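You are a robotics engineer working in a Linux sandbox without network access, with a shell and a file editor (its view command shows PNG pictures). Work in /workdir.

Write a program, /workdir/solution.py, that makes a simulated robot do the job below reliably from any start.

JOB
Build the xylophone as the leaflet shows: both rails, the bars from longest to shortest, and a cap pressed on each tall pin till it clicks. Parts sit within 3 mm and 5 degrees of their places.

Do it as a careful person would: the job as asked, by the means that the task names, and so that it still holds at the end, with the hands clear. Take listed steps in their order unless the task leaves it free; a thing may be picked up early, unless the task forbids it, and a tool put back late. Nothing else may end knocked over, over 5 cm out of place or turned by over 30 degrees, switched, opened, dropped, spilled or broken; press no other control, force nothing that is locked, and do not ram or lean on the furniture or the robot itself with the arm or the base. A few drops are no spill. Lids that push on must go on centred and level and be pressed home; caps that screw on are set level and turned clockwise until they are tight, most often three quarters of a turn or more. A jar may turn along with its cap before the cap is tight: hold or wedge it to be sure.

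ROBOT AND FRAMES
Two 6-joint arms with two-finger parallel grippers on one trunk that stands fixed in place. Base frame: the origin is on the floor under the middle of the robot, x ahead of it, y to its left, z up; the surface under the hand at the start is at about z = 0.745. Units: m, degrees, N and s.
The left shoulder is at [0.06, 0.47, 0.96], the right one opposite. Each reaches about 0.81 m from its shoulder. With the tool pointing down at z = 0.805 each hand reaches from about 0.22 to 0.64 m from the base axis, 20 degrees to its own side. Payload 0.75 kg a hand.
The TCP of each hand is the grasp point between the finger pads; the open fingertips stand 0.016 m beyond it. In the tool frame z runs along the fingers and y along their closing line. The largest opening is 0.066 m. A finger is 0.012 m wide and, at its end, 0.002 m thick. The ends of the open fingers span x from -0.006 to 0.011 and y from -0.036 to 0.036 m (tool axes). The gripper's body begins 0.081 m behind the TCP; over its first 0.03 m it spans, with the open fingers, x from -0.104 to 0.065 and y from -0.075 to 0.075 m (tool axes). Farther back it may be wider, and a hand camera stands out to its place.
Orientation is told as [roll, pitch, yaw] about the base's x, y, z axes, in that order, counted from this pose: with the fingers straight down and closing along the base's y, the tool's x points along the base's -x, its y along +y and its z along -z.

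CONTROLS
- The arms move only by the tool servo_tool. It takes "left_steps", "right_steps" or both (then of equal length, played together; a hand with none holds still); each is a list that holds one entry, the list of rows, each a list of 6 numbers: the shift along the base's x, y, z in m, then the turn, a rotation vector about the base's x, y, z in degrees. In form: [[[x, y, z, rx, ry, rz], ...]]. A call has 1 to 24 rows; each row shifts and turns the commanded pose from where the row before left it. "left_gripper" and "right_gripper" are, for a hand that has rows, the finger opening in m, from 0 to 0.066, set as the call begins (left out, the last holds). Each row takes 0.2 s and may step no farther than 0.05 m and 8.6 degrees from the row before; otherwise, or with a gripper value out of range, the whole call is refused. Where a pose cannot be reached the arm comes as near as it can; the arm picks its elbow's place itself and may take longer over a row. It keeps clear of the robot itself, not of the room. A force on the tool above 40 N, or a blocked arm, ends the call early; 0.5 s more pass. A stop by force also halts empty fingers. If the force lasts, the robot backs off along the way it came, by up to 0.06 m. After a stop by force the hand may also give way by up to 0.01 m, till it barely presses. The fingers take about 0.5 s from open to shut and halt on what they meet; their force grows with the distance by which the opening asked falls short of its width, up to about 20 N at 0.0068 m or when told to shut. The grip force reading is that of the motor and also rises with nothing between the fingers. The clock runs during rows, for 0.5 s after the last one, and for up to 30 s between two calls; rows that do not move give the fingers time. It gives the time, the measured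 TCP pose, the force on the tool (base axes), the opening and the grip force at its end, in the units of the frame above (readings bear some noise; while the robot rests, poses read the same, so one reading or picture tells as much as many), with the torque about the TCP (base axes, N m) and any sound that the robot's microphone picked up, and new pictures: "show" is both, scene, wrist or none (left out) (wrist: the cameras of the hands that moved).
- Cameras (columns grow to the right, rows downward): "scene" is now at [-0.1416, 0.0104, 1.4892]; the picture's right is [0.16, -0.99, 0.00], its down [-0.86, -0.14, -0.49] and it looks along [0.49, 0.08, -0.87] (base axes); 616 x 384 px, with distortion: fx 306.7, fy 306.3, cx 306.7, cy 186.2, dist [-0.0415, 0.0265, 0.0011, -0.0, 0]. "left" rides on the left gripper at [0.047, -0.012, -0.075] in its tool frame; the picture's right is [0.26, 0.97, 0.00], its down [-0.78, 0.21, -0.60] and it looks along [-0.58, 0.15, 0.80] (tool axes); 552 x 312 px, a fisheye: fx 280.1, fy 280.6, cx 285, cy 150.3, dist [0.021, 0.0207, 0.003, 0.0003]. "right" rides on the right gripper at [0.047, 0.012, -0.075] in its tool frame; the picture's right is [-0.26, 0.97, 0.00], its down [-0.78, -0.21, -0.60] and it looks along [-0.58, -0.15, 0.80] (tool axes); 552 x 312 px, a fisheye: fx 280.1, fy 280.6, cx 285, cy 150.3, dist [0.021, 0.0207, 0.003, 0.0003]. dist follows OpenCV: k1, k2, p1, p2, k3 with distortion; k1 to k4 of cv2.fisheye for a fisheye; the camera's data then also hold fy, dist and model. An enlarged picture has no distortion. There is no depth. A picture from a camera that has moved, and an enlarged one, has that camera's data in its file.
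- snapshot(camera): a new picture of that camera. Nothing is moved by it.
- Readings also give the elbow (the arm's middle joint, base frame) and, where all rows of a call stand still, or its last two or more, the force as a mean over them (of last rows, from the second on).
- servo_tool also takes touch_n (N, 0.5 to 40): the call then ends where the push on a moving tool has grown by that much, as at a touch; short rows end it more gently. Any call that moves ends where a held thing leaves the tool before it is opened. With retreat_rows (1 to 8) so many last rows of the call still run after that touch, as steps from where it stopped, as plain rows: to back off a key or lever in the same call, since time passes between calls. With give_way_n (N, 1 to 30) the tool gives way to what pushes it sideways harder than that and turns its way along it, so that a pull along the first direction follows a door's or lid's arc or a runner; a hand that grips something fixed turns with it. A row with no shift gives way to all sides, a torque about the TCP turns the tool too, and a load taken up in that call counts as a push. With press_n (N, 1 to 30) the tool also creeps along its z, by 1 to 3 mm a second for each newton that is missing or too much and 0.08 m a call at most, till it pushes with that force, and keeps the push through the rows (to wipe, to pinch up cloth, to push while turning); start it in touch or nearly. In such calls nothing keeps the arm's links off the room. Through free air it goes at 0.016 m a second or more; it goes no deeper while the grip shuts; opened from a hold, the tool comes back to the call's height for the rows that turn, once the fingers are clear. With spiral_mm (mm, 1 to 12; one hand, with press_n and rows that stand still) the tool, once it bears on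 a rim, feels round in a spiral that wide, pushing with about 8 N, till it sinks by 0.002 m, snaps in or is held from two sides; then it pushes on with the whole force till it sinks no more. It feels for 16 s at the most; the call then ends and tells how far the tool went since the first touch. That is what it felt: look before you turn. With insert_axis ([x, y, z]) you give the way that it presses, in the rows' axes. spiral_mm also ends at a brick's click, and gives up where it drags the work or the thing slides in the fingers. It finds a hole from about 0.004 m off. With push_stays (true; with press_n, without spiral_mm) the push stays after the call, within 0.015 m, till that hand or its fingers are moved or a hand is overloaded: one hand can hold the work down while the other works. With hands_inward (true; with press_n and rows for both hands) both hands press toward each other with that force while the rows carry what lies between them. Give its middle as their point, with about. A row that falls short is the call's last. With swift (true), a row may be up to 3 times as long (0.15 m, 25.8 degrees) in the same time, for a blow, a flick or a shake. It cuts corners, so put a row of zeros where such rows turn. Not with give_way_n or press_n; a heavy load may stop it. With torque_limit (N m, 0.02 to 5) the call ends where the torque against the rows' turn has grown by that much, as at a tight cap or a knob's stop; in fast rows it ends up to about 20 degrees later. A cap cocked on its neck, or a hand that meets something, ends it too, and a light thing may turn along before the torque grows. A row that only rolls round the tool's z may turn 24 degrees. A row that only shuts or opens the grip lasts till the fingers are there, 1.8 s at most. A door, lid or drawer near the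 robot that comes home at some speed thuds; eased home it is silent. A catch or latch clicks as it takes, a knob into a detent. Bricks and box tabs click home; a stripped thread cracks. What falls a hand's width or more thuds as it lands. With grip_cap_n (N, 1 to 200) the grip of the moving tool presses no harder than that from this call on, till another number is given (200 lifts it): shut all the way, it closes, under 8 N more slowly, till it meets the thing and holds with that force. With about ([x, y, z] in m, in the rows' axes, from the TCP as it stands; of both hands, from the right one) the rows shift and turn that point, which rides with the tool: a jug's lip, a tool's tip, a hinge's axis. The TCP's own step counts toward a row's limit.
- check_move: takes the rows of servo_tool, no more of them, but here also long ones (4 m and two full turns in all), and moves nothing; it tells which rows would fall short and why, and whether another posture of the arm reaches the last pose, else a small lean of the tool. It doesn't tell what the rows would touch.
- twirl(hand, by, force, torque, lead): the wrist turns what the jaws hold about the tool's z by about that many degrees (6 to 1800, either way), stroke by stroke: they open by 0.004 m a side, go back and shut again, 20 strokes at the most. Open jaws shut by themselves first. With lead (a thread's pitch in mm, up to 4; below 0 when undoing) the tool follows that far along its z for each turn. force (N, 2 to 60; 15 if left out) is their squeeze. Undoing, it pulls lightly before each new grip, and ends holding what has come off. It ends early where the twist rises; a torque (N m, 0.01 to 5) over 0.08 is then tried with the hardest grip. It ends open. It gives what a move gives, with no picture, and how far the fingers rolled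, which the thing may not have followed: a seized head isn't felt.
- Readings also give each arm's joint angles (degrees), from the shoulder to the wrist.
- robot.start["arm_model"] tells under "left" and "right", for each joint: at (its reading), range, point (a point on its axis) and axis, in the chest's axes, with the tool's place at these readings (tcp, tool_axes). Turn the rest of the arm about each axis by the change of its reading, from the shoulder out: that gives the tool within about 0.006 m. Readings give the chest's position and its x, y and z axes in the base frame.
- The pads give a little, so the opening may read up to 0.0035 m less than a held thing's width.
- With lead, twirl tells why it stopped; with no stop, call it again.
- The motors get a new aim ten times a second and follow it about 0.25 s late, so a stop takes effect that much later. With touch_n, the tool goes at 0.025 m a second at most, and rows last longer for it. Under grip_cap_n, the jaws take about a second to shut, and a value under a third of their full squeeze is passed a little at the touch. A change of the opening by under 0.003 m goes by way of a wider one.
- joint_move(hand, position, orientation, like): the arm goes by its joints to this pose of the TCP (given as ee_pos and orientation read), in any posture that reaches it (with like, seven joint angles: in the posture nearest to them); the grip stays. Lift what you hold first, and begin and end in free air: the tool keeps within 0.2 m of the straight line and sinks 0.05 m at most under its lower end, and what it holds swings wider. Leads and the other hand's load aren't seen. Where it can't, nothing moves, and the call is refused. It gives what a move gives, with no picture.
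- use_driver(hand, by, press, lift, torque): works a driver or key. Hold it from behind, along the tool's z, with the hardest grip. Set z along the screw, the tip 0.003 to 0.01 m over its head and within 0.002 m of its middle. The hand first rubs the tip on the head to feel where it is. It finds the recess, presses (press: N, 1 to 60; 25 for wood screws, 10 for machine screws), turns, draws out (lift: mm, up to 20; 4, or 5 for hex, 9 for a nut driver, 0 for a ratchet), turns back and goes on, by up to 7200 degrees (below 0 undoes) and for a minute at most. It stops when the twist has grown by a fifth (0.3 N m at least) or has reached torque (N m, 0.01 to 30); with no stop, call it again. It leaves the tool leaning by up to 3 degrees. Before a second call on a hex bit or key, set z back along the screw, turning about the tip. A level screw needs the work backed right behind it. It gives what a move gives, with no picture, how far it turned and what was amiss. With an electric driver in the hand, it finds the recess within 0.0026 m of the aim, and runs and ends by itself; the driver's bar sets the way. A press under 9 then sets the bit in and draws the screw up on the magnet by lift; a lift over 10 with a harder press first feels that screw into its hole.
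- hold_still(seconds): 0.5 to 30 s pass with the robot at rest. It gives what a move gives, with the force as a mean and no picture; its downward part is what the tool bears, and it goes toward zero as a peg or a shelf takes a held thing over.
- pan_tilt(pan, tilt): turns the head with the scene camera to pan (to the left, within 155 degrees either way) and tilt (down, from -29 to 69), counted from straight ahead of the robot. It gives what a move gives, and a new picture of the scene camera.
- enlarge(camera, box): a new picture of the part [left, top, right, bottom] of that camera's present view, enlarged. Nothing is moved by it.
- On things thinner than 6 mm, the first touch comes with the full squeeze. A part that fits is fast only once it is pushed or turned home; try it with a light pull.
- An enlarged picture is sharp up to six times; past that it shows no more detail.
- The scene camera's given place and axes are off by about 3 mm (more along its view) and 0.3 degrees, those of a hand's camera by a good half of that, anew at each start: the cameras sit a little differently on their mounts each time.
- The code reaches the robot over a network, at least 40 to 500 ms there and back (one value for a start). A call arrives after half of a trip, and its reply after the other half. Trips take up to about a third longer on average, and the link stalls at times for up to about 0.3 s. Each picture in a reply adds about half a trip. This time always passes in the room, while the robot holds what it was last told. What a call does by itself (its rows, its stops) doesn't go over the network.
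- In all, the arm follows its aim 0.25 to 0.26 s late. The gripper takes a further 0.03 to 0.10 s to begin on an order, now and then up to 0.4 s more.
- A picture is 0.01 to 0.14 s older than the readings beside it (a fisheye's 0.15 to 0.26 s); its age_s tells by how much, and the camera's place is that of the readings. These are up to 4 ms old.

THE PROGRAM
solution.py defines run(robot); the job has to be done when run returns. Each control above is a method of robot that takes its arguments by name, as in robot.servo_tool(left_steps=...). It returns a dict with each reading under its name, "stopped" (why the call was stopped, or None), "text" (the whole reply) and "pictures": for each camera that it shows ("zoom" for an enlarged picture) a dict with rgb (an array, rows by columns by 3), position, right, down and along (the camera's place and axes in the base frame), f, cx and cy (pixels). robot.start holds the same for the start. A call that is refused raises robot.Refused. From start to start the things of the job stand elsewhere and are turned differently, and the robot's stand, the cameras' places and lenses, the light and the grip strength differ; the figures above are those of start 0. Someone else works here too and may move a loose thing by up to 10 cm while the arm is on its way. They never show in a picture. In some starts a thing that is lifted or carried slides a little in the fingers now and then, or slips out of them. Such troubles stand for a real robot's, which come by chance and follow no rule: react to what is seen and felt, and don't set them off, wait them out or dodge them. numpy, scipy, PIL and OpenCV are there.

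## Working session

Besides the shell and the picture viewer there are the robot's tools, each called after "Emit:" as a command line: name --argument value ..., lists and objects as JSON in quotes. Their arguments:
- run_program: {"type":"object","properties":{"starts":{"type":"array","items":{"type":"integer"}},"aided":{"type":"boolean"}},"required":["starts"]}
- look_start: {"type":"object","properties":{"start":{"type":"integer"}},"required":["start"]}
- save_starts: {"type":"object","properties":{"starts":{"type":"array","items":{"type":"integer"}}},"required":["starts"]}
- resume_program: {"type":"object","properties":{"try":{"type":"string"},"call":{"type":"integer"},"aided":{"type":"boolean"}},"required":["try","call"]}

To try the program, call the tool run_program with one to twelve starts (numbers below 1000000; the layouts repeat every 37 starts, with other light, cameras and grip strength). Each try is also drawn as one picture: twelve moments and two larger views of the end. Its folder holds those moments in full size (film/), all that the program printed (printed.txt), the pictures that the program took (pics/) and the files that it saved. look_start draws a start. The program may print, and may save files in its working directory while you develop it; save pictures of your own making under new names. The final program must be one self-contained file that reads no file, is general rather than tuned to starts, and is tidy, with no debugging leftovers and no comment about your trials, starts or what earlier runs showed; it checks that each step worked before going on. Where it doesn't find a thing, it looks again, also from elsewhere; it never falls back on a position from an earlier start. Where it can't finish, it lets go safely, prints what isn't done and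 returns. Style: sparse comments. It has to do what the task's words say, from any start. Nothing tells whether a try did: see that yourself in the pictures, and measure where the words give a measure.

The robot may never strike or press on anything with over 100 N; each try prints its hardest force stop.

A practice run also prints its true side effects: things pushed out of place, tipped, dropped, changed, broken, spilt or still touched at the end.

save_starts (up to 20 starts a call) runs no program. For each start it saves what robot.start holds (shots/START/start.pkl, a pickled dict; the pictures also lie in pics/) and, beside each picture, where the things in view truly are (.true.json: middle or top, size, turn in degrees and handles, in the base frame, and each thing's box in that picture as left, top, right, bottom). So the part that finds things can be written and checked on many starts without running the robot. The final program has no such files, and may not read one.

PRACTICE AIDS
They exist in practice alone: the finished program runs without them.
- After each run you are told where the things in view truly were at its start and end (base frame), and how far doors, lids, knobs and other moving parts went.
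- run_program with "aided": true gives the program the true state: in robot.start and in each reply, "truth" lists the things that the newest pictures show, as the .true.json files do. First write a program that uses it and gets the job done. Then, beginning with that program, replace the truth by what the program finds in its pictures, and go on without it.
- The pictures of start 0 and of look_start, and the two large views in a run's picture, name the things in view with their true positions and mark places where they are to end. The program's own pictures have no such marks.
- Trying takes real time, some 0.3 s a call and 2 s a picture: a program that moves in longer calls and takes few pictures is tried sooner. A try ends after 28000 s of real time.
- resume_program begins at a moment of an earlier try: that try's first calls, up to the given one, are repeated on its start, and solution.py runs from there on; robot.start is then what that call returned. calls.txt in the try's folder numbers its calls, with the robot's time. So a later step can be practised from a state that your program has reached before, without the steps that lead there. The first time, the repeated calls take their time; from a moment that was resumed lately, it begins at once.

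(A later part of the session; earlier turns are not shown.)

```bash
cd /workdir; cat src/a_geom.py src/b_parts.py src/c_vision.py
```

```text
"""Builds the xylophone kit: two rails, eight bars and eight caps."""
from itertools import product

import numpy as np
import cv2
from scipy.optimize import linear_sum_assignment, linprog
from scipy.spatial.transform import Rotation

DEG = np.pi / 180
MM = 1e-3
EX, EY, EZ = np.eye(3)


class Trouble(Exception):
    """A step did not work."""


# ---------------------------------------------------------------- poses

def unit(v):
    return np.asarray(v, float) / (np.linalg.norm(v) + 1e-12)


def rot(w):
    return cv2.Rodrigues(np.asarray(w, float))[0]


def rotvec(R):
    return Rotation.from_matrix(R).as_rotvec()


def pose(p=(0, 0, 0), R=None):
    T = np.eye(4)
    T[:3, 3] = p
    if R is not None:
        T[:3, :3] = R
    return T


def inv(T):
    return pose(-T[:3, :3].T @ T[:3, 3], T[:3, :3].T)


def apply(T, P):
    return np.asarray(P, float) @ T[:3, :3].T + T[:3, 3]


def spread(poses, P):
    """The points P under each of a stack of poses."""
    return P @ np.swapaxes(poses[:, :3, :3], 1, 2) + poses[:, None, :3, 3]


def nudge(T, d):
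    """T shifted by d[:3] and turned by d[3:], both in its own axes."""
    return T @ pose(d[:3], rot(d[3:]))


def offset(A, B):
    D = inv(A) @ B
    return np.r_[D[:3, 3], rotvec(D[:3, :3])]


def shifted(T, d):
    return pose(d) @ T


def turned(T, w, about):
    R = rot(w)
    return pose(about - R @ about, R) @ T


def flat(p, yaw):
    return pose(p, rot(EZ * yaw))


def heading(v):
    return np.arctan2(v[1], v[0])


def wrap(a):
    return (a + np.pi) % (2 * np.pi) - np.pi


# ---------------------------------------------------------------- the kit

PITCH = 42.05 * MM
PIN_U = (np.arange(8) - 3.5) * PITCH
HOLE_U = 3 * PITCH
RAIL_L, RAIL_W, RAIL_H = 331.6 * MM, 18 * MM, 18 * MM
PAD_TOP = 20 * MM
WOODS = ("maple", "walnut")
PIN_TOP = {"maple": 31 * MM, "walnut": 40 * MM}
BASE_H, DOWEL_TOP = 18 * MM, 32 * MM
BAR_L = (176 - 7.4 * np.arange(8)) * MM
BAR_W, BAR_H = 26 * MM, 12 * MM
BAR_HOLE = 0.277 * BAR_L
CAP_R, CAP_H = 7 * MM, 13.5 * MM
SLANT = np.arctan2(BAR_HOLE[0] - BAR_HOLE[7], 7 * 42 * MM)


def ring(x, y, z, r, n=16):
    a = np.arange(n) * 2 * np.pi / n
    return np.c_[x + r * np.cos(a), y + r * np.sin(a), np.full(n, z)]


def block(x, y, z0, z1, lx, ly, cuts=2):
    return np.array([[x + a * lx, y + b * ly, z] for a in np.linspace(-0.5, 0.5, cuts)
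                     for b in (-0.5, 0.5) for z in (z0, z1)])


def peg(x, y, z0, z1, r, dome):
    return np.vstack([ring(x, y, z0, r), ring(x, y, z1 - dome, r),
                      ring(x, y, z1 - 0.3 * dome, r - 0.3 * dome), ring(x, y, z1, max(r - dome, 0.1 * r))])


def moved(T, shapes):
    return [(kind, apply(T, V)) for kind, V in shapes]


def rail_place(name):
    """A rail's pose on the base (base axes: x to the far side, y to the wide end)."""
    side = 1 if name == "maple" else -1
    return flat([side * BAR_HOLE.mean(), 0, BASE_H], np.pi / 2 - side * SLANT)


def bar_place(i):
    return pose([0, (3.5 - i) * 42 * MM, BASE_H + PAD_TOP])


def cap_place(i):
    return pose(apply(rail_place("walnut"), [PIN_U[7 - i], 0, PAD_TOP + BAR_H]))


def pin_tip():
    return peg(0, 0, 0, PIN_TOP["walnut"] - PAD_TOP - BAR_H - 0.7 * MM, 2.2 * MM, 1.2 * MM)


def dowel(name, end):
    return apply(rail_place(name), [end * HOLE_U, 0, 0])


def base_outline():
    corners = [(sx * w, sy * 168.8 * MM) for sx in (-1, 1) for sy, w in ((1, 61.9 * MM), (-1, 44.1 * MM))]
    rim = cv2.convexHull(np.vstack([ring(x, y, 0, 10.7 * MM, 32)[:, :2] for x, y in corners]).astype(np.float32))[:, 0]
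    mids = [a + (b - a) * t for a, b in zip(rim, np.roll(rim, 1, 0)) if np.linalg.norm(a - b) > 0.05
            for t in np.linspace(0.1, 0.9, 9)]
    rim = np.vstack([rim, mids])
    return np.vstack([np.c_[rim, np.full(len(rim), z)] for z in (1.2 * MM, BASE_H - 0.2 * MM)])


def base_shapes(bare=WOODS):
    pegs = [("dowel", peg(*dowel(n, e), DOWEL_TOP, 4.1 * MM, 1.8 * MM)) for n in bare for e in (-1, 1)]
    return [("wood", base_outline())] + pegs


def rail_shapes(name):
    out = [(name, block(0, 0, 0, RAIL_H, RAIL_L, RAIL_W, 12))]
    out += [("hole", ring(e * HOLE_U, 0, RAIL_H, 4.5 * MM)) for e in (-1, 1)]
    out += [("green", block(u, 0, RAIL_H, PAD_TOP - 0.4 * MM, 21.8 * MM, 13.5 * MM)) for u in PIN_U]
    return out + [("brass", peg(u, 0, PAD_TOP, PIN_TOP[name] - 0.7 * MM, 2.2 * MM, 1.2 * MM)) for u in PIN_U]


def bar_shapes(i):
    holes = [("hole", ring(e * BAR_HOLE[i], 0, BAR_H - 0.2 * MM, 3.5 * MM)) for e in (-1, 1)]
    return [("red", block(0, 0, 0, BAR_H - 0.25 * MM, BAR_L[i] - 0.4 * MM, BAR_W - 0.5 * MM, 8))] + holes


def cap_shapes():
    return [("black", peg(0, 0, 0, CAP_H, CAP_R, 1.5 * MM))]


# ---------------------------------------------------------------- vision

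class View:
    """An enlarged (pinhole) picture and the pose of its camera."""

    def __init__(self, pic):
        self.rgb = np.asarray(pic["rgb"])[..., :3]
        self.f, self.c = float(pic["f"]), np.array([pic["cx"], pic["cy"]], float)
        u, _, vt = np.linalg.svd(np.array([pic["right"], pic["down"], pic["along"]], float).T)
        self.told = pose(pic["position"], u @ vt)
        self.T = self.told
        self.h, self.w = self.rgb.shape[:2]
        self.img = cv2.GaussianBlur(self.rgb.astype(np.float32), (0, 0), 0.7)
        self.hidden = np.zeros((self.h, self.w), np.uint8)

    def pixels(self, P):
        return P[..., :2] / np.maximum(P[..., 2:], 1e-4) * self.f + self.c

    def project(self, P):
        return self.pixels(apply(inv(self.T), P))

    def ray(self, uv):
        uv = np.asarray(uv, float)
        return np.concatenate([(uv - self.c) / self.f, np.ones(uv.shape[:-1] + (1,))], -1) @ self.T[:3, :3].T

    def on_plane(self, uv, z):
        d = self.ray(uv)
        return self.T[:3, 3] + d * (z - self.T[2, 3]) / d[..., 2:]

    def inside(self, uv, margin=0):
        return np.all((uv >= margin) & (uv <= np.array([self.w, self.h]) - 1 - margin), -1)

    def sample(self, img, uv, how=cv2.INTER_LINEAR):
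        uv = np.asarray(uv, np.float32)
        return cv2.remap(img, uv[..., 0], uv[..., 1], how, borderMode=cv2.BORDER_REPLICATE)

    def paint(self, mask, V, value=1):
        """Fills the outline of a convex body given in the camera's axes."""
        V = V[V[:, 2] > 0.004]
        if len(V) > 2:
            hull = cv2.convexHull(np.clip(self.pixels(V), -2e4, 2e4).astype(np.float32))
            cv2.fillConvexPoly(mask, np.round(hull * 8).astype(np.int32), value, shift=3)
        return mask


def tints(c):
    """Red-green balance, warmth and log brightness of colours."""
    s = c.sum(-1) + 12
    return (c[..., 0] - c[..., 1]) / s, (c[..., 0] - c[..., 2]) / s, np.log(s)


def ramp(x, lo, hi):
    return np.clip((x - lo) / (hi - lo), 0, 1)


def edge_score(kind, a, b):
    """How well colours a (inside) and b (outside) fit the outline of that kind of thing."""
    (rg, warm, lum), (rg2, warm2, lum2) = tints(a), tints(b)
    if kind == "red":
        return ramp(rg, 0.12, 0.2) * ramp(rg - rg2, 0.03, 0.3) * ramp(rg2, 0.3, 0.2)
    if kind == "green":
        return ramp(-rg, 0.07, 0.14) * ramp(rg2 - rg, 0.04, 0.3)
    if kind == "hole":
        return ramp(lum2 - lum, 0.1, 0.8) * ramp(rg2, -0.02, 0.02)
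    if kind == "black":
        return ramp(lum2 - lum, 0.1, 0.9) * ramp(np.abs(rg), 0.14, 0.08)
    if kind == "brass":
        return ramp(warm, 0.14, 0.25) * ramp(np.maximum(warm - warm2, rg2 - rg), 0.03, 0.35) * ramp(rg, 0.26, 0.2)
    if kind == "dowel":
        return ramp(rg - rg2, 0.008, 0.06) * ramp(warm2, 0.02, 0.06)
    if kind == "walnut":
        return ramp(rg, 0.03, 0.07) * ramp(rg, 0.26, 0.2) * np.maximum(ramp(lum2 - lum, 0.1, 0.9), ramp(rg - rg2, 0.04, 0.16))
    return ramp(warm, 0.04, 0.08) * ramp(warm - warm2, 0.03, 0.16) * ramp(rg, 0.16, 0.12)


def outline(view, C, shapes, cover=(), step=5.0):
    """Points on the visible outlines of shapes posed at C in the camera: (kind, points, normals, width)."""
    out = []
    blocked = view.hidden.copy()
    for V in cover:
        view.paint(blocked, V)
    layer = np.zeros_like(blocked)
    seen = []
    for k, (kind, V) in enumerate(shapes):
        P = apply(C, V)
        front = P[:, 2] > 0.012
        if front.sum() < 3:
            continue
        uv = view.pixels(P[front])
        if (uv.max(0) < 0).any() or (uv.min(0) > [view.w, view.h]).any():
            continue
        seen.append((k, kind, V[front], P[front], uv))
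        view.paint(layer, P, k + 1)
    for k, kind, V, P, uv in (entry for entry in seen if entry[1]):
        i = cv2.convexHull(uv.astype(np.float32), returnPoints=False)[:, 0]
        j = np.roll(i, -1)
        d = uv[j] - uv[i]
        length = np.linalg.norm(d, axis=1) + 1e-9
        run = np.r_[0, np.cumsum(length)]
        width = 4 * cv2.contourArea(uv[i].astype(np.float32)) / run[-1]
        s = np.arange(0.5, min(run[-1], 4e4), min(step, run[-1] / 12) * (2 if width > 60 else 1))
        e = np.clip(np.searchsorted(run, s) - 1, 0, len(i) - 1)
        t = (s - run[e]) / length[e]
        za, zb = P[i[e], 2], P[j[e], 2]
        t = (t * za / (t * za + (1 - t) * zb))[:, None]
        X = V[i[e]] * (1 - t) + V[j[e]] * t
        at = view.pixels(apply(C, X))
        n = d[e, ::-1] * [1, -1] / length[e, None]
        n *= np.sign(((at - uv[i].mean(0)) * n).sum(1))[:, None]
        ok = view.inside(at, 3)
        for side in (-1.5, 1.5):
            x, y = np.clip(np.round(at + side * n), 0, [view.w - 1, view.h - 1]).astype(int).T
            ok &= (blocked[y, x] == 0) & ((layer[y, x] <= k + 1) | (side > 0))
        if ok.any():
            out.append((kind, X[ok], n[ok], width))
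    return out


def find_edges(view, C, lines, reach):
    """Looks along each normal for the edge; gives points, normals, pixels and weights."""
    found = []
    for kind in {line[0] for line in lines}:
        X, n = (np.vstack([line[k] for line in lines if line[0] == kind]) for k in (1, 2))
        at = view.pixels(apply(C, X))
        r = int(np.ceil(reach))
        s = np.arange(-r - 3, r + 4)
        colours = view.sample(view.img, at[:, None] + s[:, None] * n[:, None])
        score = edge_score(kind, colours[:, 1:-5], colours[:, 5:-1])
        jump = np.linalg.norm(colours[:, 2:-4] - colours[:, 4:-2], axis=2)
        score = score * (0.6 + 0.4 * jump / (jump.max(1, keepdims=True) + 1e-6))
        best = (score * (1 - 0.4 * (s[3:-3] / (r + 1)) ** 2)).argmax(1)
        rows = np.arange(len(X))
        near = colours[rows[:, None], best[:, None] + np.arange(7)]
        span = near[:, 0] - near[:, -1]
        part = ((near - near[:, -1:]) * span[:, None]).sum(2) / ((span ** 2).sum(1, keepdims=True) + 1e-6)
        fine = np.clip(np.clip(part, 0, 1).sum(1) - 3.5, -1.5, 1.5)
        uv = at + (s[3:-3][best] + fine)[:, None] * n
        x, y = np.clip(np.round(uv), 0, [view.w - 1, view.h - 1]).astype(int).T
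        weight = ramp(score[rows, best], 0.08, 0.4) * (view.hidden[y, x] == 0) * view.inside(uv, 2)
        found.append((X, n, uv, weight))
    return [np.concatenate(column) for column in zip(*found)]


class Fit:
    def __init__(self, C, info, share, count, rms):
        self.C, self.info, self.share, self.count, self.rms = C, info, share, count, rms
        self.T, self.doubt = None, 0.0

    def good(self, share=0.5, count=25):
        return self.share >= share and self.count >= count

    def worth(self):
        return self.share * (1 - 0.25 * min(self.rms, 1.3) ** 2) - self.doubt


def fit_pose(view, C, shapes, sigma, reach=(10, 5, 3, 2), cover=(), prior=None):
    """Pose in the camera that lays the shapes' outlines on the picture's edges, held to a prior by sigma."""
    prior = C if prior is None else prior
    hold = np.diag(1 / np.asarray(sigma, float) ** 2)
    result = Fit(C, np.zeros((6, 6)), 0.0, 0, 9.0)
    for r in reach:
        lines = outline(view, C, shapes, cover)
        if not lines:
            return result
        X, n, uv, weight = find_edges(view, C, lines, r)
        for scale in (max(0.5 * r, 0.8), max(0.3 * r, 0.7), max(0.2 * r, 0.6), max(0.2 * r, 0.6)):
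            P = apply(C, X)
            miss = ((view.pixels(P) - uv) * n).sum(1)
            g = np.c_[n, -(n * P[:, :2]).sum(1) / P[:, 2]] * (view.f / P[:, 2:]) @ C[:3, :3]
            J = np.c_[g, np.cross(X, g)]
            w = weight / (1 + (miss / scale) ** 2) ** 2 / 4.0
            info = J.T @ (J * w[:, None])
            C = nudge(C, -np.linalg.solve(info + hold, J.T @ (w * miss) + hold @ offset(prior, C)))
        hit = (np.abs(miss) < 1.3) & (weight > 0.2)
        result = Fit(C, info, hit.mean(), int(hit.sum()), float(np.sqrt(np.mean(miss[hit] ** 2))) if hit.any() else 9.0)
    return result


def colour_masks(img):
    rg, warm, lum = tints(img)
    return {"red": ramp(rg, 0.17, 0.23), "green": ramp(-rg, 0.09, 0.15),
            "wood": ramp(warm, 0.05, 0.09) * ramp(rg, 0.17, 0.13)}


def aim(view, C, shapes, angle, spins=(0,), cover=()):
    """Coarse search: the turn of the camera, up to angle, that best lays the shapes on like colours."""
    k = 3
    size = (view.w // k, view.h // k)
    blocked = view.hidden.copy()
    for V in cover:
        view.paint(blocked, V)
    free = cv2.resize((blocked == 0).astype(np.float32), size, interpolation=cv2.INTER_AREA)
    masks = colour_masks(cv2.resize(view.img, size, interpolation=cv2.INTER_AREA))
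    pad = int(np.tan(angle) * view.f / k) + 1
    best = (-np.inf, C)
    for spin in spins:
        D = pose(R=rot(EZ * spin)) @ C
        total = 0
        for kind, gain in (("red", 1.0), ("green", 2.0), ("wood", 0.25)):
            drawn = np.zeros((view.h, view.w), np.uint8)
            for other, V in shapes:
                view.paint(drawn, apply(D, V), int(other == kind or (kind == "wood" and other in ("maple", "walnut", "dowel"))))
            if drawn.any():
                drawn = cv2.resize(drawn.astype(np.float32), size, interpolation=cv2.INTER_AREA)
                drawn = drawn - 0.8 * cv2.blur(drawn, (15, 15))
                seen = np.pad(((masks[kind] - 0.3) * free).astype(np.float32), pad)
                total = total + gain * cv2.matchTemplate(seen, drawn, cv2.TM_CCORR)
        if np.ndim(total):
            y, x = np.unravel_index(total.argmax(), total.shape)
            if total[y, x] > best[0]:
                middle = np.array([view.w, view.h]) / 2
                a, b = (unit(np.r_[(m - view.c) / view.f, 1]) for m in (middle, middle + k * (np.array([x, y]) - pad)))
                best = (total[y, x], pose(R=rot(np.cross(a, b))) @ D)
    return best[1]
```

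```bash
cd /workdir; cat src/d_arm.py src/e_world.py
```

```text
# ---------------------------------------------------------------- the arms

BEND = np.arctan2(0.06, 0.3)
UPPER, FORE, HAND = np.hypot(0.06, 0.3), 0.3, 0.1997
LOW = np.array([-100, -60, 17, -160, 12, -174.5]) * DEG
HIGH = np.array([100, 70.3, 160, 160, 124, 174.5]) * DEG
SPARE = np.array([2, 0.8, 4, 3, 4, 2]) * DEG
BAND = np.array([0.25, 0.68, 0.38, 0.12, 0.15, 0.32]) * DEG
STIFF = np.array([100, 265, 227, 35, 40, 15.0])
PAD = np.array([3.7, 0, 11]) * MM
LENSES = {"wide": [30, 0, 522, 250], "middle": [90, 20, 462, 200], "close": [170, 50, 382, 170]}


def chain(q):
    """Joint axes, points on them and the tool pose, all from the shoulder."""
    A = rot(EZ * q[0]) @ rot(EY * (q[1] + BEND))
    B = A @ rot(EY * (q[2] - BEND))
    C = B @ rot(EZ * q[3])
    R = C @ rot(EY * q[4]) @ rot(EZ * q[5])
    elbow = UPPER * A[:, 2]
    wrist = elbow + FORE * B[:, 2]
    return (np.array([EZ, A[:, 1], A[:, 1], B[:, 2], C[:, 1], R[:, 2]]),
            np.array([0 * EZ, 0 * EZ, elbow, wrist, wrist, wrist]), pose(wrist + HAND * R[:, 2], R))


def forward(q):
    return chain(q)[2]


def inverse(T):
    """Joint angles for a tool pose from the shoulder, or for a stack of them."""
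    w = T[..., :3, 3] - HAND * T[..., :3, 2]
    x, y, z = np.moveaxis(w, -1, 0)
    e = np.arccos(np.clip(((w * w).sum(-1) - UPPER ** 2 - FORE ** 2) / (2 * UPPER * FORE), -1, 1))
    bearing = np.arctan2(y, x)
    slope = np.arctan2(np.hypot(x, y), z) - np.arctan2(FORE * np.sin(e), UPPER + FORE * np.cos(e))
    c, s, cb, sb = np.cos(slope + e), np.sin(slope + e), np.cos(bearing), np.sin(bearing)
    M = np.stack([cb * c, sb * c, -s, -sb, cb, 0 * c, cb * s, sb * s, c], -1).reshape(w.shape + (3,)) @ T[..., :3, :3]
    return np.stack([bearing, slope - BEND, e + BEND, np.arctan2(M[..., 1, 2], M[..., 0, 2]),
                     np.arccos(np.clip(M[..., 2, 2], -1, 1)), np.arctan2(M[..., 2, 1], -M[..., 2, 0])], -1)


def lead_pose(q, lead):
    """The pose to command so that the soft joints come to rest at q."""
    axes, points, T = chain(q)
    upper, fore = points[2] / UPPER, axes[3]
    links = [0 * EZ, 0.9 * upper + 0.5 * fore + 0.1 * axes[5], 0.65 * fore + 0.2 * axes[5],
             0.7 * axes[5], 0.3 * axes[5], 0 * EZ]
    return forward(q + lead + (axes * np.cross(links, EZ)).sum(1) * DEG)


def finger_shapes(gap):
    blade = [(x, y, 15.8) for x in (-1.2, 8.5) for y in (-0.1, 2)]
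    blade += [(21.7, 5.1, -45.4), (21.7, 26.3, -45.4), (-25.8, 6.7, -52.4), (-25.8, 22, -52.4)]
    knuckle = [(17.7 + 10.4 * np.cos(a), y, -50.8 + 10.4 * np.sin(a)) for a in np.arange(16) * np.pi / 8 for y in (5.3, 25)]
    root = [(x, y, z) for x, z in ((25, -58), (10, -43), (-25, -52), (8, -80), (-25, -80)) for y in (6, 26)]
    return [("black", (np.array(V) * MM + EY * gap / 2) * [1, side, 1]) for V in (blade, knuckle, root) for side in (1, -1)]


def finger_points(gap):
    t = np.array([0, 0.05, 0.1, 0.15, 0.2, 0.27, 0.35, 0.45, 0.6, 0.8, 1])[:, None, None]
    out = []
    for _, V in finger_shapes(gap)[:2]:
        tip, root = V[[2, 3, 0, 1]], V[4:]
        tip, root = (np.vstack([W, (W[:2] + W[2:]) / 2]) for W in (tip, root))
        out.append((tip + t * (root - tip)).reshape(-1, 3))
    return np.vstack(out)


def lattice(*spans):
    axes = [np.linspace(a, b, int((b - a) / 14) + 2) for a, b in spans]
    return np.stack(np.meshgrid(*axes), -1).reshape(-1, 3) * MM


BODY = np.vstack([lattice((-24, 24), (-75, 75), (-95, -81)), lattice((28, 64), (-22, 22), (-92, -74)),
                  lattice((-102, -62), (-22, 22), (-108, -96)), lattice((-110, -100), (-22, 22), (-130, -114)),
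                  lattice((-45, 35), (-40, 40), (-150, -140)), lattice((-35, 35), (-45, 45), (-215, -205))])


class Arm:
    """One arm. Poses are true ones: the readings are corrected by what its camera has seen."""

    def __init__(self, robot, name):
        self.robot, self.name = robot, name
        self.side = 1 if name == "left" else -1
        start = robot.start
        self.shoulder = np.array(start["chest position"]) + start["arm_model"][name]["point"][1]
        self.error = np.zeros(9)
        self.doubt = np.diag(np.r_[[1.3 * DEG] * 6, [4 * MM] * 3] ** 2)
        self.lead = np.zeros(6)
        self.read(start)
        self.eye = inv(self.tool()) @ View(start["pictures"][name]).told
        self.swung = self.clicked = False
        self.part = self.held = self.width = None

    def read(self, reply):
        R = Rotation.from_euler("xyz", reply[self.name + "_orientation"], degrees=True).as_matrix() * [-1, 1, -1]
        self.q = inverse(pose(reply[self.name + "_ee_pos"] - self.shoulder, R))
        self.gap, self.force = reply[self.name + "_grip_width"], np.array(reply[self.name + "_wrist_force"])

    def tool(self, q=None):
        return pose(self.shoulder + self.error[6:]) @ forward((self.q if q is None else q) + self.error[:6])

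    def joints(self, T):
        return inverse(shifted(T, -self.shoulder - self.error[6:])) - self.error[:6]

    def send(self, rows, **options):
        reply = self.robot.servo_tool(**{self.name + "_steps": [[[float(v) for v in row] for row in rows]]}, **options)
        self.read(reply)
        self.clicked |= "click" in reply["text"]
        if reply["stopped"] or "click" in reply["text"] or "thud" in reply["text"] or "out of reach" in reply["text"]: say("   !!", reply["stopped"], [l for l in reply["text"].splitlines() if any(k in l for k in ("click", "thud", "out of reach", "sound"))])  #DBG
        if self.part and self.gap < self.width - max(0.0035, 0.3 * self.width):
            self.part = None
            raise Trouble("the part slipped out of the fingers")
        return not reply["stopped"] and "out of reach" not in reply["text"]

    def drive(self, waypoints, gap=None, loaded=False, load=0.0):
        """Plays joint waypoints, each joint led by its friction; load adds to the last lead."""
        waypoints = [np.clip(q, LOW, HIGH) for q in waypoints]
        options = {} if gap is None else {self.name + "_gripper": float(gap)}
        while waypoints:
            start, turn, lead, rows = self.q, self.q, self.lead, []
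            last = lead_pose(start, lead)
            while waypoints and len(rows) < 20:
                q = waypoints.pop(0)
                going = np.abs(q - turn) > 0.025 * DEG
                lead = np.where(going, BAND * np.sign(q - turn), np.clip(lead, -BAND, BAND))
                turn = np.where(going, q, turn)
                lead = lead + (0 if waypoints else load)
                T = lead_pose(q, lead)
                row = np.r_[T[:3, 3] - last[:3, 3], rotvec(T[:3, :3] @ last[:3, :3].T) / DEG]
                n = int(max(np.linalg.norm(row[:3]) / 0.049, np.linalg.norm(row[3:]) / 8.5)) + 1
                rows, last = rows + [row / n] * n, T
            done = self.send(rows[:24], **options)
            self.swung = np.abs(rows[-1] / [MM, MM, MM, 0.3, 0.3, 0.3]).max() > 8
            lag = lead + q - self.q
            moved = (np.abs(self.q - start) > 0.2 * DEG) & (np.abs(q - start) > 0.2 * DEG)
            self.lead = lag if loaded else np.clip(np.where(moved, lead, lag), -BAND, BAND)
            if not done or len(rows) > 24:
                self.lead = np.clip(self.lead, -BAND, BAND)
                return False
        return True

    def line(self, T, step=0.015, **options):
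        here = self.tool()
        w = rotvec(T[:3, :3] @ here[:3, :3].T)
        n = int(max(np.linalg.norm(T[:3, 3] - here[:3, 3]) / step, np.linalg.norm(w) / (4 * DEG))) + 1
        path = [pose(here[:3, 3] + t * (T[:3, 3] - here[:3, 3]), rot(t * w) @ here[:3, :3]) for t in np.arange(1, n + 1) / n]
        return self.drive([self.joints(P) for P in path], **options)

    def bearing(self, force):
        """The lead of the joints that makes the fingertips push down with that force."""
        axes, points, T = chain(self.q)
        return np.cross(axes, apply(T, PAD) - points) @ (-force * EZ) / STIFF

    def miss(self, T, marks):
        """How far the marks (points in the tool's axes) are from where they would be at T."""
        return np.linalg.norm((apply(self.tool(), marks) - apply(T, marks)) * [1, 1, 0.5], axis=-1).max()

    def settle(self, T, marks=PAD, within=0.6 * MM, tries=5):
        for _ in range(tries):
            if self.miss(T, marks) < within:
                break
            self.line(T)
        return self.miss(T, marks)

    def grip(self, gap):
        self.drive([self.q] * 3, gap=gap)

    def picture(self, lens):
        if self.swung:
            self.drive([self.q])
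        view = View(self.robot.enlarge(camera=self.name, box=LENSES[lens])["pictures"]["zoom"])
        view.q, view.T = self.q, self.tool() @ self.eye
        for _, V in finger_shapes(self.gap):
            view.paint(view.hidden, apply(inv(self.eye), V))
        view.hidden = cv2.dilate(view.hidden, np.ones((7, 7), np.uint8))
        return view

    def find_fingers(self, view):
        """Corrects the camera's place on the hand from the fingers' outline."""
        hidden, view.hidden = view.hidden, np.zeros_like(view.hidden)
        shapes = finger_shapes(self.gap)
        fit = fit_pose(view, inv(self.eye), shapes[:2], [3 * MM] * 3 + [0.1 * DEG] * 3, (16, 10, 6, 4, 3, 2),
                       cover=[apply(inv(self.eye), V) for _, V in shapes[2:4]])
        view.hidden = hidden
        if fit.good(0.45):
            self.eye = inv(fit.C)
        return fit

    def learn(self, view, fit, T, sigma):
        """Updates the joints' errors from a thing that is known to lie at T within sigma."""
        axes, points, _ = chain(view.q + self.error[:6])
        seen = view.T @ fit.C
        levers = seen[:3, 3] - self.shoulder - points
        J = np.block([[np.cross(axes, levers).T, np.eye(3)], [axes.T, np.zeros((3, 3))]])
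        J = np.kron(np.eye(2), seen[:3, :3].T) @ J
        noise = np.linalg.inv(fit.info + np.eye(6)) + np.diag(np.square(sigma) + np.r_[[0.7 * MM] * 3, [0.25 * DEG] * 3] ** 2)
        miss = offset(seen, T)
        S = np.linalg.inv(J @ self.doubt @ J.T + noise)
        if miss @ S @ miss > 35:
            return False
        gain = self.doubt @ J.T @ S
        self.error = self.error + gain @ miss
        self.doubt = self.doubt - gain @ J @ self.doubt + np.diag(np.r_[[0.03 * DEG] * 6, [0.2 * MM] * 3] ** 2)
        view.T = self.tool(view.q) @ self.eye
        return True


# ---------------------------------------------------------------- the table and what is on it

TABLE, MAT = 0.745, 0.756
CELL, CORNER, CELLS = 2 * MM, np.array([-0.1, -0.9]), (550, 900)
DOWN = np.diag([-1.0, 1.0, -1.0])
HALF_TURN = pose(R=rot(EZ * np.pi))


class Part:
    """A piece of the kit: T is where it lies, on is its pose on the base once it is fitted."""

    def __init__(self, kind, name, shapes, size, T=None):
        self.kind, self.name, self.shapes, self.size = kind, name, shapes, np.array(size)
        self.T, self.on = T, None
        cuts = np.linspace(-0.5, 0.5, int(size[0] / 0.02) + 2) * size[0]
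        self.solids = [block((a + b) / 2, 0, 0, size[2], b - a, size[1]) for a, b in zip(cuts, cuts[1:])]
        self.body = block(0, 0, 0, min(size[2], RAIL_H), size[0], size[1], 9)
        if kind in ("base", "cap"):
            self.solids = [V for _, V in shapes]
        self.solids += [V[::4] for colour, V in shapes if colour == "brass"]
        self.points = np.vstack(self.solids)

    def tilt(self):
        return np.arccos(np.clip(self.T[2, 2], -1, 1))

    def middle(self):
        return apply(self.T, EZ * self.size[2] / 2)


def new_cap(T):
    return Part("cap", "a cap", cap_shapes(), (2 * CAP_R, 2 * CAP_R, CAP_H), T)


def cells(P):
    return np.clip(np.round((P[..., :2] - CORNER) / CELL).astype(int), 0, np.array(CELLS) - 1)


def disc(radius):
    k = 2 * int(round(radius / CELL)) + 1
    return cv2.getStructuringElement(cv2.MORPH_ELLIPSE, (k, k))


def raise_to(z, V):
    at = cells(V)
    low, high = at.min(0), at.max(0) + 1
    patch = z[low[0]:high[0], low[1]:high[1]]
    mask = cv2.fillConvexPoly(np.zeros(patch.shape, np.uint8), cv2.convexHull((at - low)[:, ::-1].astype(np.int32)), 1)
    np.maximum(patch, mask * V[:, 2].max(), out=patch, casting="unsafe")


def bare_floor():
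    """Heights of the table and of the robot's own deck and feet."""
    z = np.full(CELLS, TABLE, np.float32)
    raise_to(z, block(0, 0, 0.83, 0.832, 0.37, 1.7))
    for y in (-0.47, 0.47):
        raise_to(z, ring(0.06, y, 0.93, 0.1))
    return z


class Ground:
    """A map of heights that tells how far points are above everything near them."""

    def __init__(self, floor, parts):
        self.z = floor.copy()
        for part in parts:
            for V in part.solids:
                raise_to(self.z, apply(part.T, V))
        self.grown = {}

    def height(self, P, near):
        k = int(round(near / CELL))
        if k not in self.grown:
            self.grown[k] = cv2.dilate(self.z, disc(near))
        at = cells(P)
        return self.grown[k][at[..., 0], at[..., 1]]

    def room(self, P, near):
        return (P[..., 2] - self.height(P, near)).min(-1)


def lean_rotation(azimuth, lean):
    """The tool with its camera toward azimuth and its fingers leaning that way."""
    return rot(EZ * (azimuth + np.pi)) @ rot(EY * lean) @ DOWN


def sweep(arm, goal, pull):
    """Poses from the hand's to goal, round the shoulder, turning the way that the wrist allows."""
    ends = []
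    for T in (arm.tool(), goal):
        w = T[:3, 3] - HAND * T[:3, 2] - arm.shoulder
        M = T[:3, :3] @ DOWN
        twist = np.arctan2(M[1, 0] - M[0, 1], M[0, 0] + M[1, 1])
        roll = arm.joints(T)[5]
        ends.append(np.r_[np.hypot(w[0], w[1]), heading(w), wrap(twist - heading(w) + roll) - roll, T[2, 3],
                          rotvec(rot(-EZ * twist) @ M)])
    a, b = ends
    d = b - a
    n = int(max(np.hypot(d[0], 0.6 * d[1]) / 0.012, abs(d[3]) / 0.012, (abs(d[1] + d[2]) + np.linalg.norm(d[4:])) / (3 * DEG))) + 1
    out = []
    for t in np.linspace(0, 1, n + 1):
        radius, bearing, spin, z, *tilt = a + t * d
        R = rot(EZ * (bearing + spin)) @ rot(tilt) @ DOWN
        radius -= pull * np.sin(np.pi * t)
        p = arm.shoulder + radius * np.array([np.cos(bearing), np.sin(bearing), 0]) + HAND * R[:, 2]
        out.append(pose([p[0], p[1], z], R))
    return out


def route(arm, goal, ground):
    """Joint waypoints to goal: up as far as needed, across and down. None if there is no clear way."""
    points = np.vstack([BODY, finger_points(arm.gap)] + ([apply(arm.held, arm.part.points)] if arm.part else []))
    margin = 0.016 if arm.part else 0.022
    best = None
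    for pull in (0, 0.04, -0.05, 0.09, -0.1, 0.15):
        across = sweep(arm, goal, pull)
        need = np.array([margin - ground.room(apply(T, points), 0.012) for T in across])
        z = np.array([T[2, 3] for T in across])
        rise = np.maximum(z, np.maximum.accumulate((z + need)[::-1])[::-1]) - z
        fall = np.maximum(z, np.maximum.accumulate(z + need)) - z
        lift = np.maximum(np.minimum(rise, fall), 0)
        lift = np.max([np.maximum(lift[k] - 0.006 * np.abs(np.arange(len(z)) - k).clip(3) + 0.018, 0) * (lift[k] > 0)
                       for k in range(len(z))], 0)
        path = [shifted(across[0], EZ * h) for h in np.arange(0, lift[0], 0.006)]
        path += [shifted(T, EZ * h) for T, h in zip(across, lift)]
        path += [shifted(goal, EZ * h) for h in np.arange(0, lift[-1], 0.006)[::-1]]
        qs = arm.joints(np.array(path))
        low, high = np.minimum(LOW, qs[[0, -1]].min(0) - DEG), np.maximum(HIGH, qs[[0, -1]].max(0) + DEG / 2)
        cost = lift.max() + 0.2 * abs(pull)
        if np.all((qs > low) & (qs < high)) and np.abs(np.diff(qs, axis=0)).max() < 20 * DEG and (best is None or cost < best[0]):
            best = (cost, qs)
            if cost < 0.07:
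                break
    if best is None:
        return None
    qs, pace = best[1], 2.4 if arm.part else 3.0
    last = len(qs) - 1
    marks = np.unique(np.clip(np.r_[np.arange(1, last - 1.5, pace), last - 1.5, last - 0.4, last], 0, last))
    return [qs[int(m)] + (m - int(m)) * (qs[min(int(m) + 1, last)] - qs[int(m)]) for m in marks]
```

```bash
cd /workdir; cat src/f_survey.py
```

```text
# ---------------------------------------------------------------- finding the parts

SHARP = 1400.0
SHEET = np.array([-1200, -350]), (2400, 750)


def stitch(tiles):
    corner, size = SHEET
    sheet = np.zeros((size[1], size[0], 3), np.uint8)
    for tile in tiles:
        k = SHARP / tile["f"]
        M = np.c_[k * np.eye(2), -k * np.array([tile["cx"], tile["cy"]]) - corner]
        cv2.warpAffine(np.ascontiguousarray(tile["rgb"][..., :3]), M, size, sheet, cv2.INTER_LINEAR, cv2.BORDER_TRANSPARENT)
    return View({**tiles[-1], "rgb": sheet, "f": SHARP, "cx": -corner[0], "cy": -corner[1]})


def panorama(robot, tilt):
    """One sharp picture of the whole table, pieced together from enlarged ones of the head camera."""
    pic = robot.pan_tilt(pan=0, tilt=tilt)["pictures"]["scene"]
    size, tiles = np.array(pic["rgb"].shape[1::-1]), []
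    for v in (-160, 205):
        for u in (-885, -295, 295, 885):
            d = np.array([u, v]) / SHARP
            middle = np.array([pic["cx"], pic["cy"]]) + pic["f"] * d * np.polyval([*pic["dist"][1::-1], 1], d @ d)
            box = np.clip(middle + np.array([[-0.5], [0.5]]) * size * pic["f"] / SHARP, 0, size)
            tiles.append(robot.enlarge(camera="scene", box=[int(round(b)) for b in box.ravel()])["pictures"]["zoom"])
    return stitch(tiles)


def opened(mask, radius):
    return cv2.morphologyEx(mask.astype(np.uint8), cv2.MORPH_OPEN, disc(radius))


def blobs(mask, least):
    """The places of the cells of each connected patch larger than least (m2), the largest first."""
    count, labels, stats, _ = cv2.connectedComponentsWithStats(mask.astype(np.uint8))
    order = sorted(range(1, count), key=lambda k: -stats[k, 4])
    return [np.argwhere(labels == k) * CELL + CORNER for k in order if stats[k, 4] * CELL ** 2 > least]


def rectangle(P):
    """Middle, heading of the long side, length and width of the smallest rectangle round the points."""
    middle, (a, b), angle = cv2.minAreaRect(P.astype(np.float32))
    return np.array(middle), angle * DEG + (np.pi / 2 if a < b else 0), max(a, b), min(a, b)


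def strip(P, width):
    """The strip of that width that holds most points: its middle, heading, length and which points."""
    best = (-1,)
    for yaw in np.arange(180) * DEG:
        v = P @ [-np.sin(yaw), np.cos(yaw)]
        k = int(width / MM)
        counts = np.convolve(np.bincount(((v - v.min()) / MM).astype(int)), np.r_[np.ones(k), -np.ones(4)])
        if counts.max() > best[0]:
            best = (counts.max(), yaw, v, v.min() + (counts.argmax() + 1 - k / 2) * MM)
    _, yaw, v, level = best
    held = np.abs(v - level) < width / 2
    along, across = np.array([np.cos(yaw), np.sin(yaw)]), np.array([-np.sin(yaw), np.cos(yaw)])
    u = P[np.abs(v - level) < width / 3] @ along if np.any(np.abs(v - level) < width / 3) else P[held] @ along
    return along * (u.min() + u.max()) / 2 + across * v[held].mean(), yaw, np.ptp(u), np.abs(v - level) < 0.8 * width


def resting(part, T, ground):
    """T lowered and tipped till the part lies on the ground."""
    corners = apply(T, part.body) - T[:3, 3]
    P = corners[np.argsort(corners[:, 2])[:len(corners) // 2]]
    P = np.vstack([P, (P[:, None] + P[None]).reshape(-1, 3) / 2])
    middle = P.mean(0)
    heights = ground.height(P + T[:3, 3], 0)
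    plane = linprog([1, 0, 0], -np.c_[np.ones(len(P)), (P - middle)[:, :2]], -heights, bounds=[(0, 2), (-0.9, 0.9), (-0.9, 0.9)]).x
    R = rot(np.cross(EZ, unit([-plane[1], -plane[2], 1])))
    return pose([*(T[:2, 3] + middle[:2]), plane[0]]) @ pose(-R @ middle, R @ T[:3, :3])


class Search:
    """Looks for parts in one picture, through maps of it as seen from above."""

    def __init__(self, view):
        self.view = view
        self.taken = view.hidden.copy()

    def above(self, img, z):
        at = np.moveaxis(np.indices(CELLS), 0, -1) * CELL + CORNER
        uv = self.view.project(np.dstack([at, np.full(CELLS, z)]))
        near = self.view.inside(uv) & (at[..., 0] > 0.2) & (at[..., 0] < 0.8)
        return self.view.sample(img, uv) * near.reshape(CELLS + (1,) * (img.ndim - 2))

    def free(self, mask, z):
        return self.above((mask * (cv2.dilate(self.taken, np.ones((7, 7))) == 0)).astype(np.float32), z) > 0.5

    def take(self, T, shapes):
        for _, V in shapes:
            self.view.paint(self.taken, apply(inv(self.view.T) @ T, V))

    def lay(self, T, shapes, sigma, reach=(14, 9, 5, 3, 2)):
        fit = fit_pose(self.view, inv(self.view.T) @ T, shapes, sigma, reach)
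        fit.T = self.view.T @ fit.C
        return fit

    def lifted(self, xy, z, new_z):
        """The point seen at xy on the level z, if it lies on the level new_z instead."""
        return self.view.on_plane(self.view.project(np.r_[xy, z]), new_z)

    def mat(self):
        """The mat's pose and size, and the map of what has its colour."""
        colours = np.dstack(tints(self.above(self.view.img, MAT)))
        (x0, y0), (x1, y1) = cells(np.array([[0.33, -0.35], [0.6, 0.35]]))
        inner = colours[x0:x1, y0:y1].reshape(-1, 3)
        usual = np.median(inner[inner[:, 0] <= np.percentile(inner[:, 0], 40)], 0)
        mask = opened(np.linalg.norm((colours - usual) / [0.02, 0.028, 0.9], axis=2) < 1, 4 * MM)
        patches = blobs(mask, 0.02)
        if not patches:
            raise Trouble("the mat is not in sight")
        middle, yaw, length, depth = rectangle(patches[0])
        return flat([*middle, MAT], wrap(2 * yaw - np.pi) / 2), np.array([depth, length]) + 0.007

    def base(self, mat, size, shapes):
        rg, warm, _ = tints(self.above(self.view.img, MAT + BASE_H))
        on_mat = np.zeros(CELLS, np.float32)
        raise_to(on_mat, apply(mat, block(0, 0, 0, 0, *size - 0.02)))
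        wood = cv2.morphologyEx(((warm > 0.035) * (on_mat > 0)).astype(np.uint8), cv2.MORPH_CLOSE, disc(4 * MM))
        fits = []
        for P in blobs(opened(wood, 0.035), 0.02):
            middle, yaw, _, _ = rectangle(P)
            for turn in (-90, 90, -93, 93, -87, 87):
                T = flat([*middle, MAT], yaw + turn * DEG)
                fits.append(self.lay(T, shapes, [0.02, 0.02, 0.02, 0.1 * DEG, 0.1 * DEG, 0.1], (24, 14, 9, 5, 3, 2)))
        return max(fits, key=Fit.worth, default=None)

    def lying(self, part, middle, z, R, ground):
        """Fits a part that was seen about middle on the level z, turned like R, in each way that it may rest there."""
        half = min(part.size[2], RAIL_H) / 2
        at = lambda floor: pose(self.lifted(middle, z, floor + half) - R[:, 2] * half, R)
        under = apply(at(MAT), part.body)
        floors = np.unique(ground.height(np.vstack([under + d for d in ring(0, 0, 0, 0.008, 4)]), 0).round(3))
        starts = [(at(floor), 0) for floor in floors[:4]]
        if len(floors) > 1:
            across = np.cross(EZ, R[:, 0]) * 0.005
            rests = [shifted(resting(part, shifted(at((floors[0] + floors[-1]) / 2), k * across), ground), -k * across) for k in (-2, -1, 0, 1, 2)]
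            rests += [turned(at(floors[0] + 0.008), roll * DEG * R[:, 0], at(floors[0] + 0.008 + half)[:3, 3]) for roll in (-35, 35)]
            starts += [(T, 1) for T in rests if T[2, :3] @ R[2] < 0.999]
        fits = []
        for T, tipped in starts:
            upright = np.abs(R[2, 1:]) > 0.5
            sigma = np.r_[0.01, np.where(upright, (0.5 + 2 * tipped) * MM, 0.01), (1 + 14 * tipped) * DEG, np.where(upright, 0.1, 0.3 * DEG)]
            for reach in ((14, 9, 5), (7, 4, 3, 2)):
                fit = self.lay(T, part.shapes, sigma, reach)
                level = pose(fit.T[:3, 3], rot(EZ * wrap(heading(fit.T[:3, 0]) - heading(R[:, 0]))) @ R)
                rest = resting(part, level, ground)
                T = turned(fit.T, tipped * (rest[2, 0] - fit.T[2, 0]) * np.cross(R[:, 0], EZ), fit.T[:3, 3])
            fit.doubt = abs(rest[2, 3] - fit.T[2, 3]) / 0.05 + abs(rest[2, 0] - fit.T[2, 0]) / 3
            fits.append(fit)
        return max(fits, key=Fit.worth)

    def rails(self, rails, ground):
        rg, warm, lum = tints(self.view.img)
        z = MAT + RAIL_H
        mat = np.median(self.above(lum, MAT)[np.abs(ground.z - MAT) < MM])
        for mask in (rg < -0.11, (warm > 0.27) & (rg < 0.15)):
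            P = np.argwhere(self.free(mask, z)) * CELL + CORNER
            for _ in range(3):
                if len(P) < 12 or all(rail.T is not None for rail in rails):
                    break
                middle, yaw, _, held = strip(P, 0.016)
                P = P[~held]
                fits = []
                for roll in (0, np.pi / 2, -np.pi / 2):
                    R = rot(EZ * yaw) @ rot(EX * roll)
                    centre = self.lifted(middle, z, MAT + 0.009 + 0.011 * R[2, 2]) - 0.011 * R[:, 2]
                    wood = self.view.sample(lum, self.view.project(centre + np.outer(np.arange(-2, 3) * PITCH, R[:, 0]))[None])
                    rail = rails[int(np.median(wood) < mat)]
                    if rail.T is None:
                        fits.append((self.lying(rail, centre[:2], centre[2], R, ground), rail))
                fit, rail = max(fits, key=lambda pair: pair[0].worth(), default=(None, None))
                if fit and fit.good(0.5, 80):
                    rail.T = fit.T
                    self.take(rail.T, rail.shapes)

    def bars(self, bars, ground):
        z, found = MAT + BAR_H / 2, []
        for P in blobs(opened(self.free(tints(self.view.img)[0] > 0.2, z), 4 * MM), 0.001):
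            while len(P) * CELL ** 2 > 0.001 and bars:
                middle, yaw, length, held = strip(P, 0.032)
                P = P[~held]
                near = [bar for bar in bars if abs(bar.size[0] - length) < 0.035]
                fits = {bar: self.lying(bar, middle, z, rot(EZ * yaw), ground) for bar in near}
                if any(fit.good(0.45, 30) for fit in fits.values()):
                    found.append(fits)
        worth = np.array([[fits[bar].worth() if bar in fits else 0 for bar in bars] for fits in found]).reshape(len(found), len(bars))
        for row, column in zip(*linear_sum_assignment(-worth)):
            if worth[row, column] > 0:
                bars[column].T = found[row][bars[column]].T
                self.take(bars[column].T, bars[column].shapes)

    def caps(self, ground, allowed):
        """The middles of the dark lumps that have a cap's size, the plainest first."""
        z = MAT + 0.002
        rg, warm, lum = tints(cv2.blur(self.above(self.view.img, z), (2, 2)))
        core = cv2.dilate(lum, disc(4 * MM))
        steps = np.round(ring(0, 0, 0, 0.016)[:, :2] / CELL).astype(int)
        around = np.sort([np.roll(lum, step, (0, 1)) for step in steps], axis=0)[5]
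        plain = (np.abs(cv2.blur(rg, (4, 4))) < 0.06) & (cv2.erode(lum, disc(0.02)) > np.log(13))
        score = (around - core) * plain * allowed * self.free(np.ones(self.taken.shape), z)
        out = []
        while score.max() > 0.45 and len(out) < 14:
            peak = np.unravel_index(score.argmax(), CELLS)
            near = np.linalg.norm(np.moveaxis(np.indices(CELLS), 0, -1) - peak, axis=2) * CELL
            lump = (near < 0.012) & (lum < (core[peak] + around[peak]) / 2)
            middle = np.argwhere(lump).mean(0) * CELL + CORNER
            floor = ground.height(self.lifted(middle, z, MAT + CAP_R), 0)
            out.append(self.lifted(middle, z, floor + CAP_R))
            score[near < 0.018] = 0
        return out


class Table:
    """What is known of the kit: where its parts lie and which are fitted."""

    def __init__(self):
        self.base = Part("base", "the base", base_shapes(), (0.147, 0.36, BASE_H))
        self.rails = [Part("rail", f"the {wood} rail", rail_shapes(wood), (RAIL_L, RAIL_W, PAD_TOP)) for wood in WOODS]
        self.bars = [Part("bar", f"bar {i + 1}", bar_shapes(i), (BAR_L[i], BAR_W, BAR_H)) for i in range(8)]
        self.seats = dict(zip(self.rails + self.bars, [*map(rail_place, WOODS), *map(bar_place, range(8))]))
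        self.caps, self.ghosts = [], []
        self.floor = bare_floor()
        self.mat = self.mat_size = self.allowed = None
        self.head_error = np.zeros(3)

    def parts(self):
        return [part for part in [self.base] + self.rails + self.bars + self.caps if part.T is not None]

    def loose(self):
        return [part for part in self.parts()[1:] if part.on is None]

    def ground(self, *without):
        return Ground(self.floor, [part for part in self.parts() if part not in without])

    def free_pins(self):
        taken = [cap.on[:3, 3] for cap in self.caps if cap.on is not None]
        return [T for T in map(cap_place, range(8)) if all(np.linalg.norm(T[:3, 3] - p) > 0.01 for p in taken)]

    def move_base(self, T):
        self.base.T = flat([*T[:2, 3], MAT], heading(T[:3, 0]))
        for part in self.rails + self.bars + self.caps:
            if part.on is not None:
                part.T = self.base.T @ part.on

    def assembly(self, bars="red"):
        """The shapes of the base and of what is fitted to it, the lowest first."""
        out = base_shapes([wood for wood, rail in zip(WOODS, self.rails) if rail.on is None])
        for rail in self.rails:
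            out += [] if rail.on is None else moved(rail.on, rail.shapes)
        for i, bar in enumerate(self.bars):
            if bar.on is not None:
                out += [(bars, apply(bar.on, bar.shapes[0][1])), ("brass", apply(cap_place(i), pin_tip()))]
        for cap in self.caps:
            out += [] if cap.on is None else moved(cap.on, cap.shapes)
        return out

    def scenery(self):
        return moved(self.base.T, self.assembly()) + [shape for part in self.loose() for shape in moved(part.T, part.shapes)]

    def first_look(self, view):
        """Finds the mat, and the head camera's error in height from the size of the base."""
        search = Search(view)
        fit = search.base(*search.mat(), self.assembly())
        if not (fit and fit.good(0.5, 60)):
            raise Trouble("the base is not in sight")
        self.head_error = view.T[:3, 2] * (MAT - fit.T[2, 3]) / view.T[2, 2]
        view.T = shifted(view.told, self.head_error)
        self.mat, self.mat_size = search.mat()
        depth, length = self.mat_size
        raise_to(self.floor, apply(self.mat, block(0, 0, 0, 0, depth, length)))
        # The leaflet leans back behind the mat.
        for h in np.arange(0.01, 0.3, 0.01):
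            raise_to(self.floor, apply(self.mat, block(depth / 2 + 0.24 + h / 2, 0, 0, 0, 0.4, 0.52)) + EZ * (h - MAT + TABLE))
        self.allowed = np.zeros(CELLS, np.float32)
        raise_to(self.allowed, apply(self.mat, block(0.02, 0, 0, 0, depth + 0.17, length + 0.44)))
        self.allowed = (self.allowed > 0) & (self.floor < TABLE + 0.035)

    def look(self, view, whole=True):
        """Finds the parts in a picture. In one of the whole table, what is not where it was is looked for anew."""
        search = Search(view)
        if whole:
            known = self.base.T is not None
            fit = search.lay(self.base.T, self.assembly(), [0.005, 0.005, MM, 0.1 * DEG, 0.1 * DEG, DEG]) if known else None
            if not (fit and fit.good(0.6, 60)):
                fit = search.base(self.mat, self.mat_size, self.assembly())
            if not (fit and fit.good(0.5, 60)):
                raise Trouble("the base is not in sight")
            self.move_base(fit.T)
        search.take(self.base.T, self.assembly())
        for part in self.loose():
            if whole and (part.kind == "cap" or not search.lay(part.T, part.shapes, [2 * MM] * 3 + [DEG] * 3, (5, 3, 2)).good(0.72)):
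                part.T = None
            else:
                search.take(part.T, part.shapes)
        search.rails(self.rails, self.ground())
        search.bars([bar for bar in self.bars if bar.T is None], self.ground(*self.bars))
        self.caps = [cap for cap in self.caps if cap.T is not None]
        for middle in search.caps(self.ground(), self.allowed):
            if all(np.linalg.norm(middle - ghost) > 0.012 for ghost in self.ghosts):
                self.caps.append(new_cap(pose(middle - EZ * CAP_H / 2)))
```

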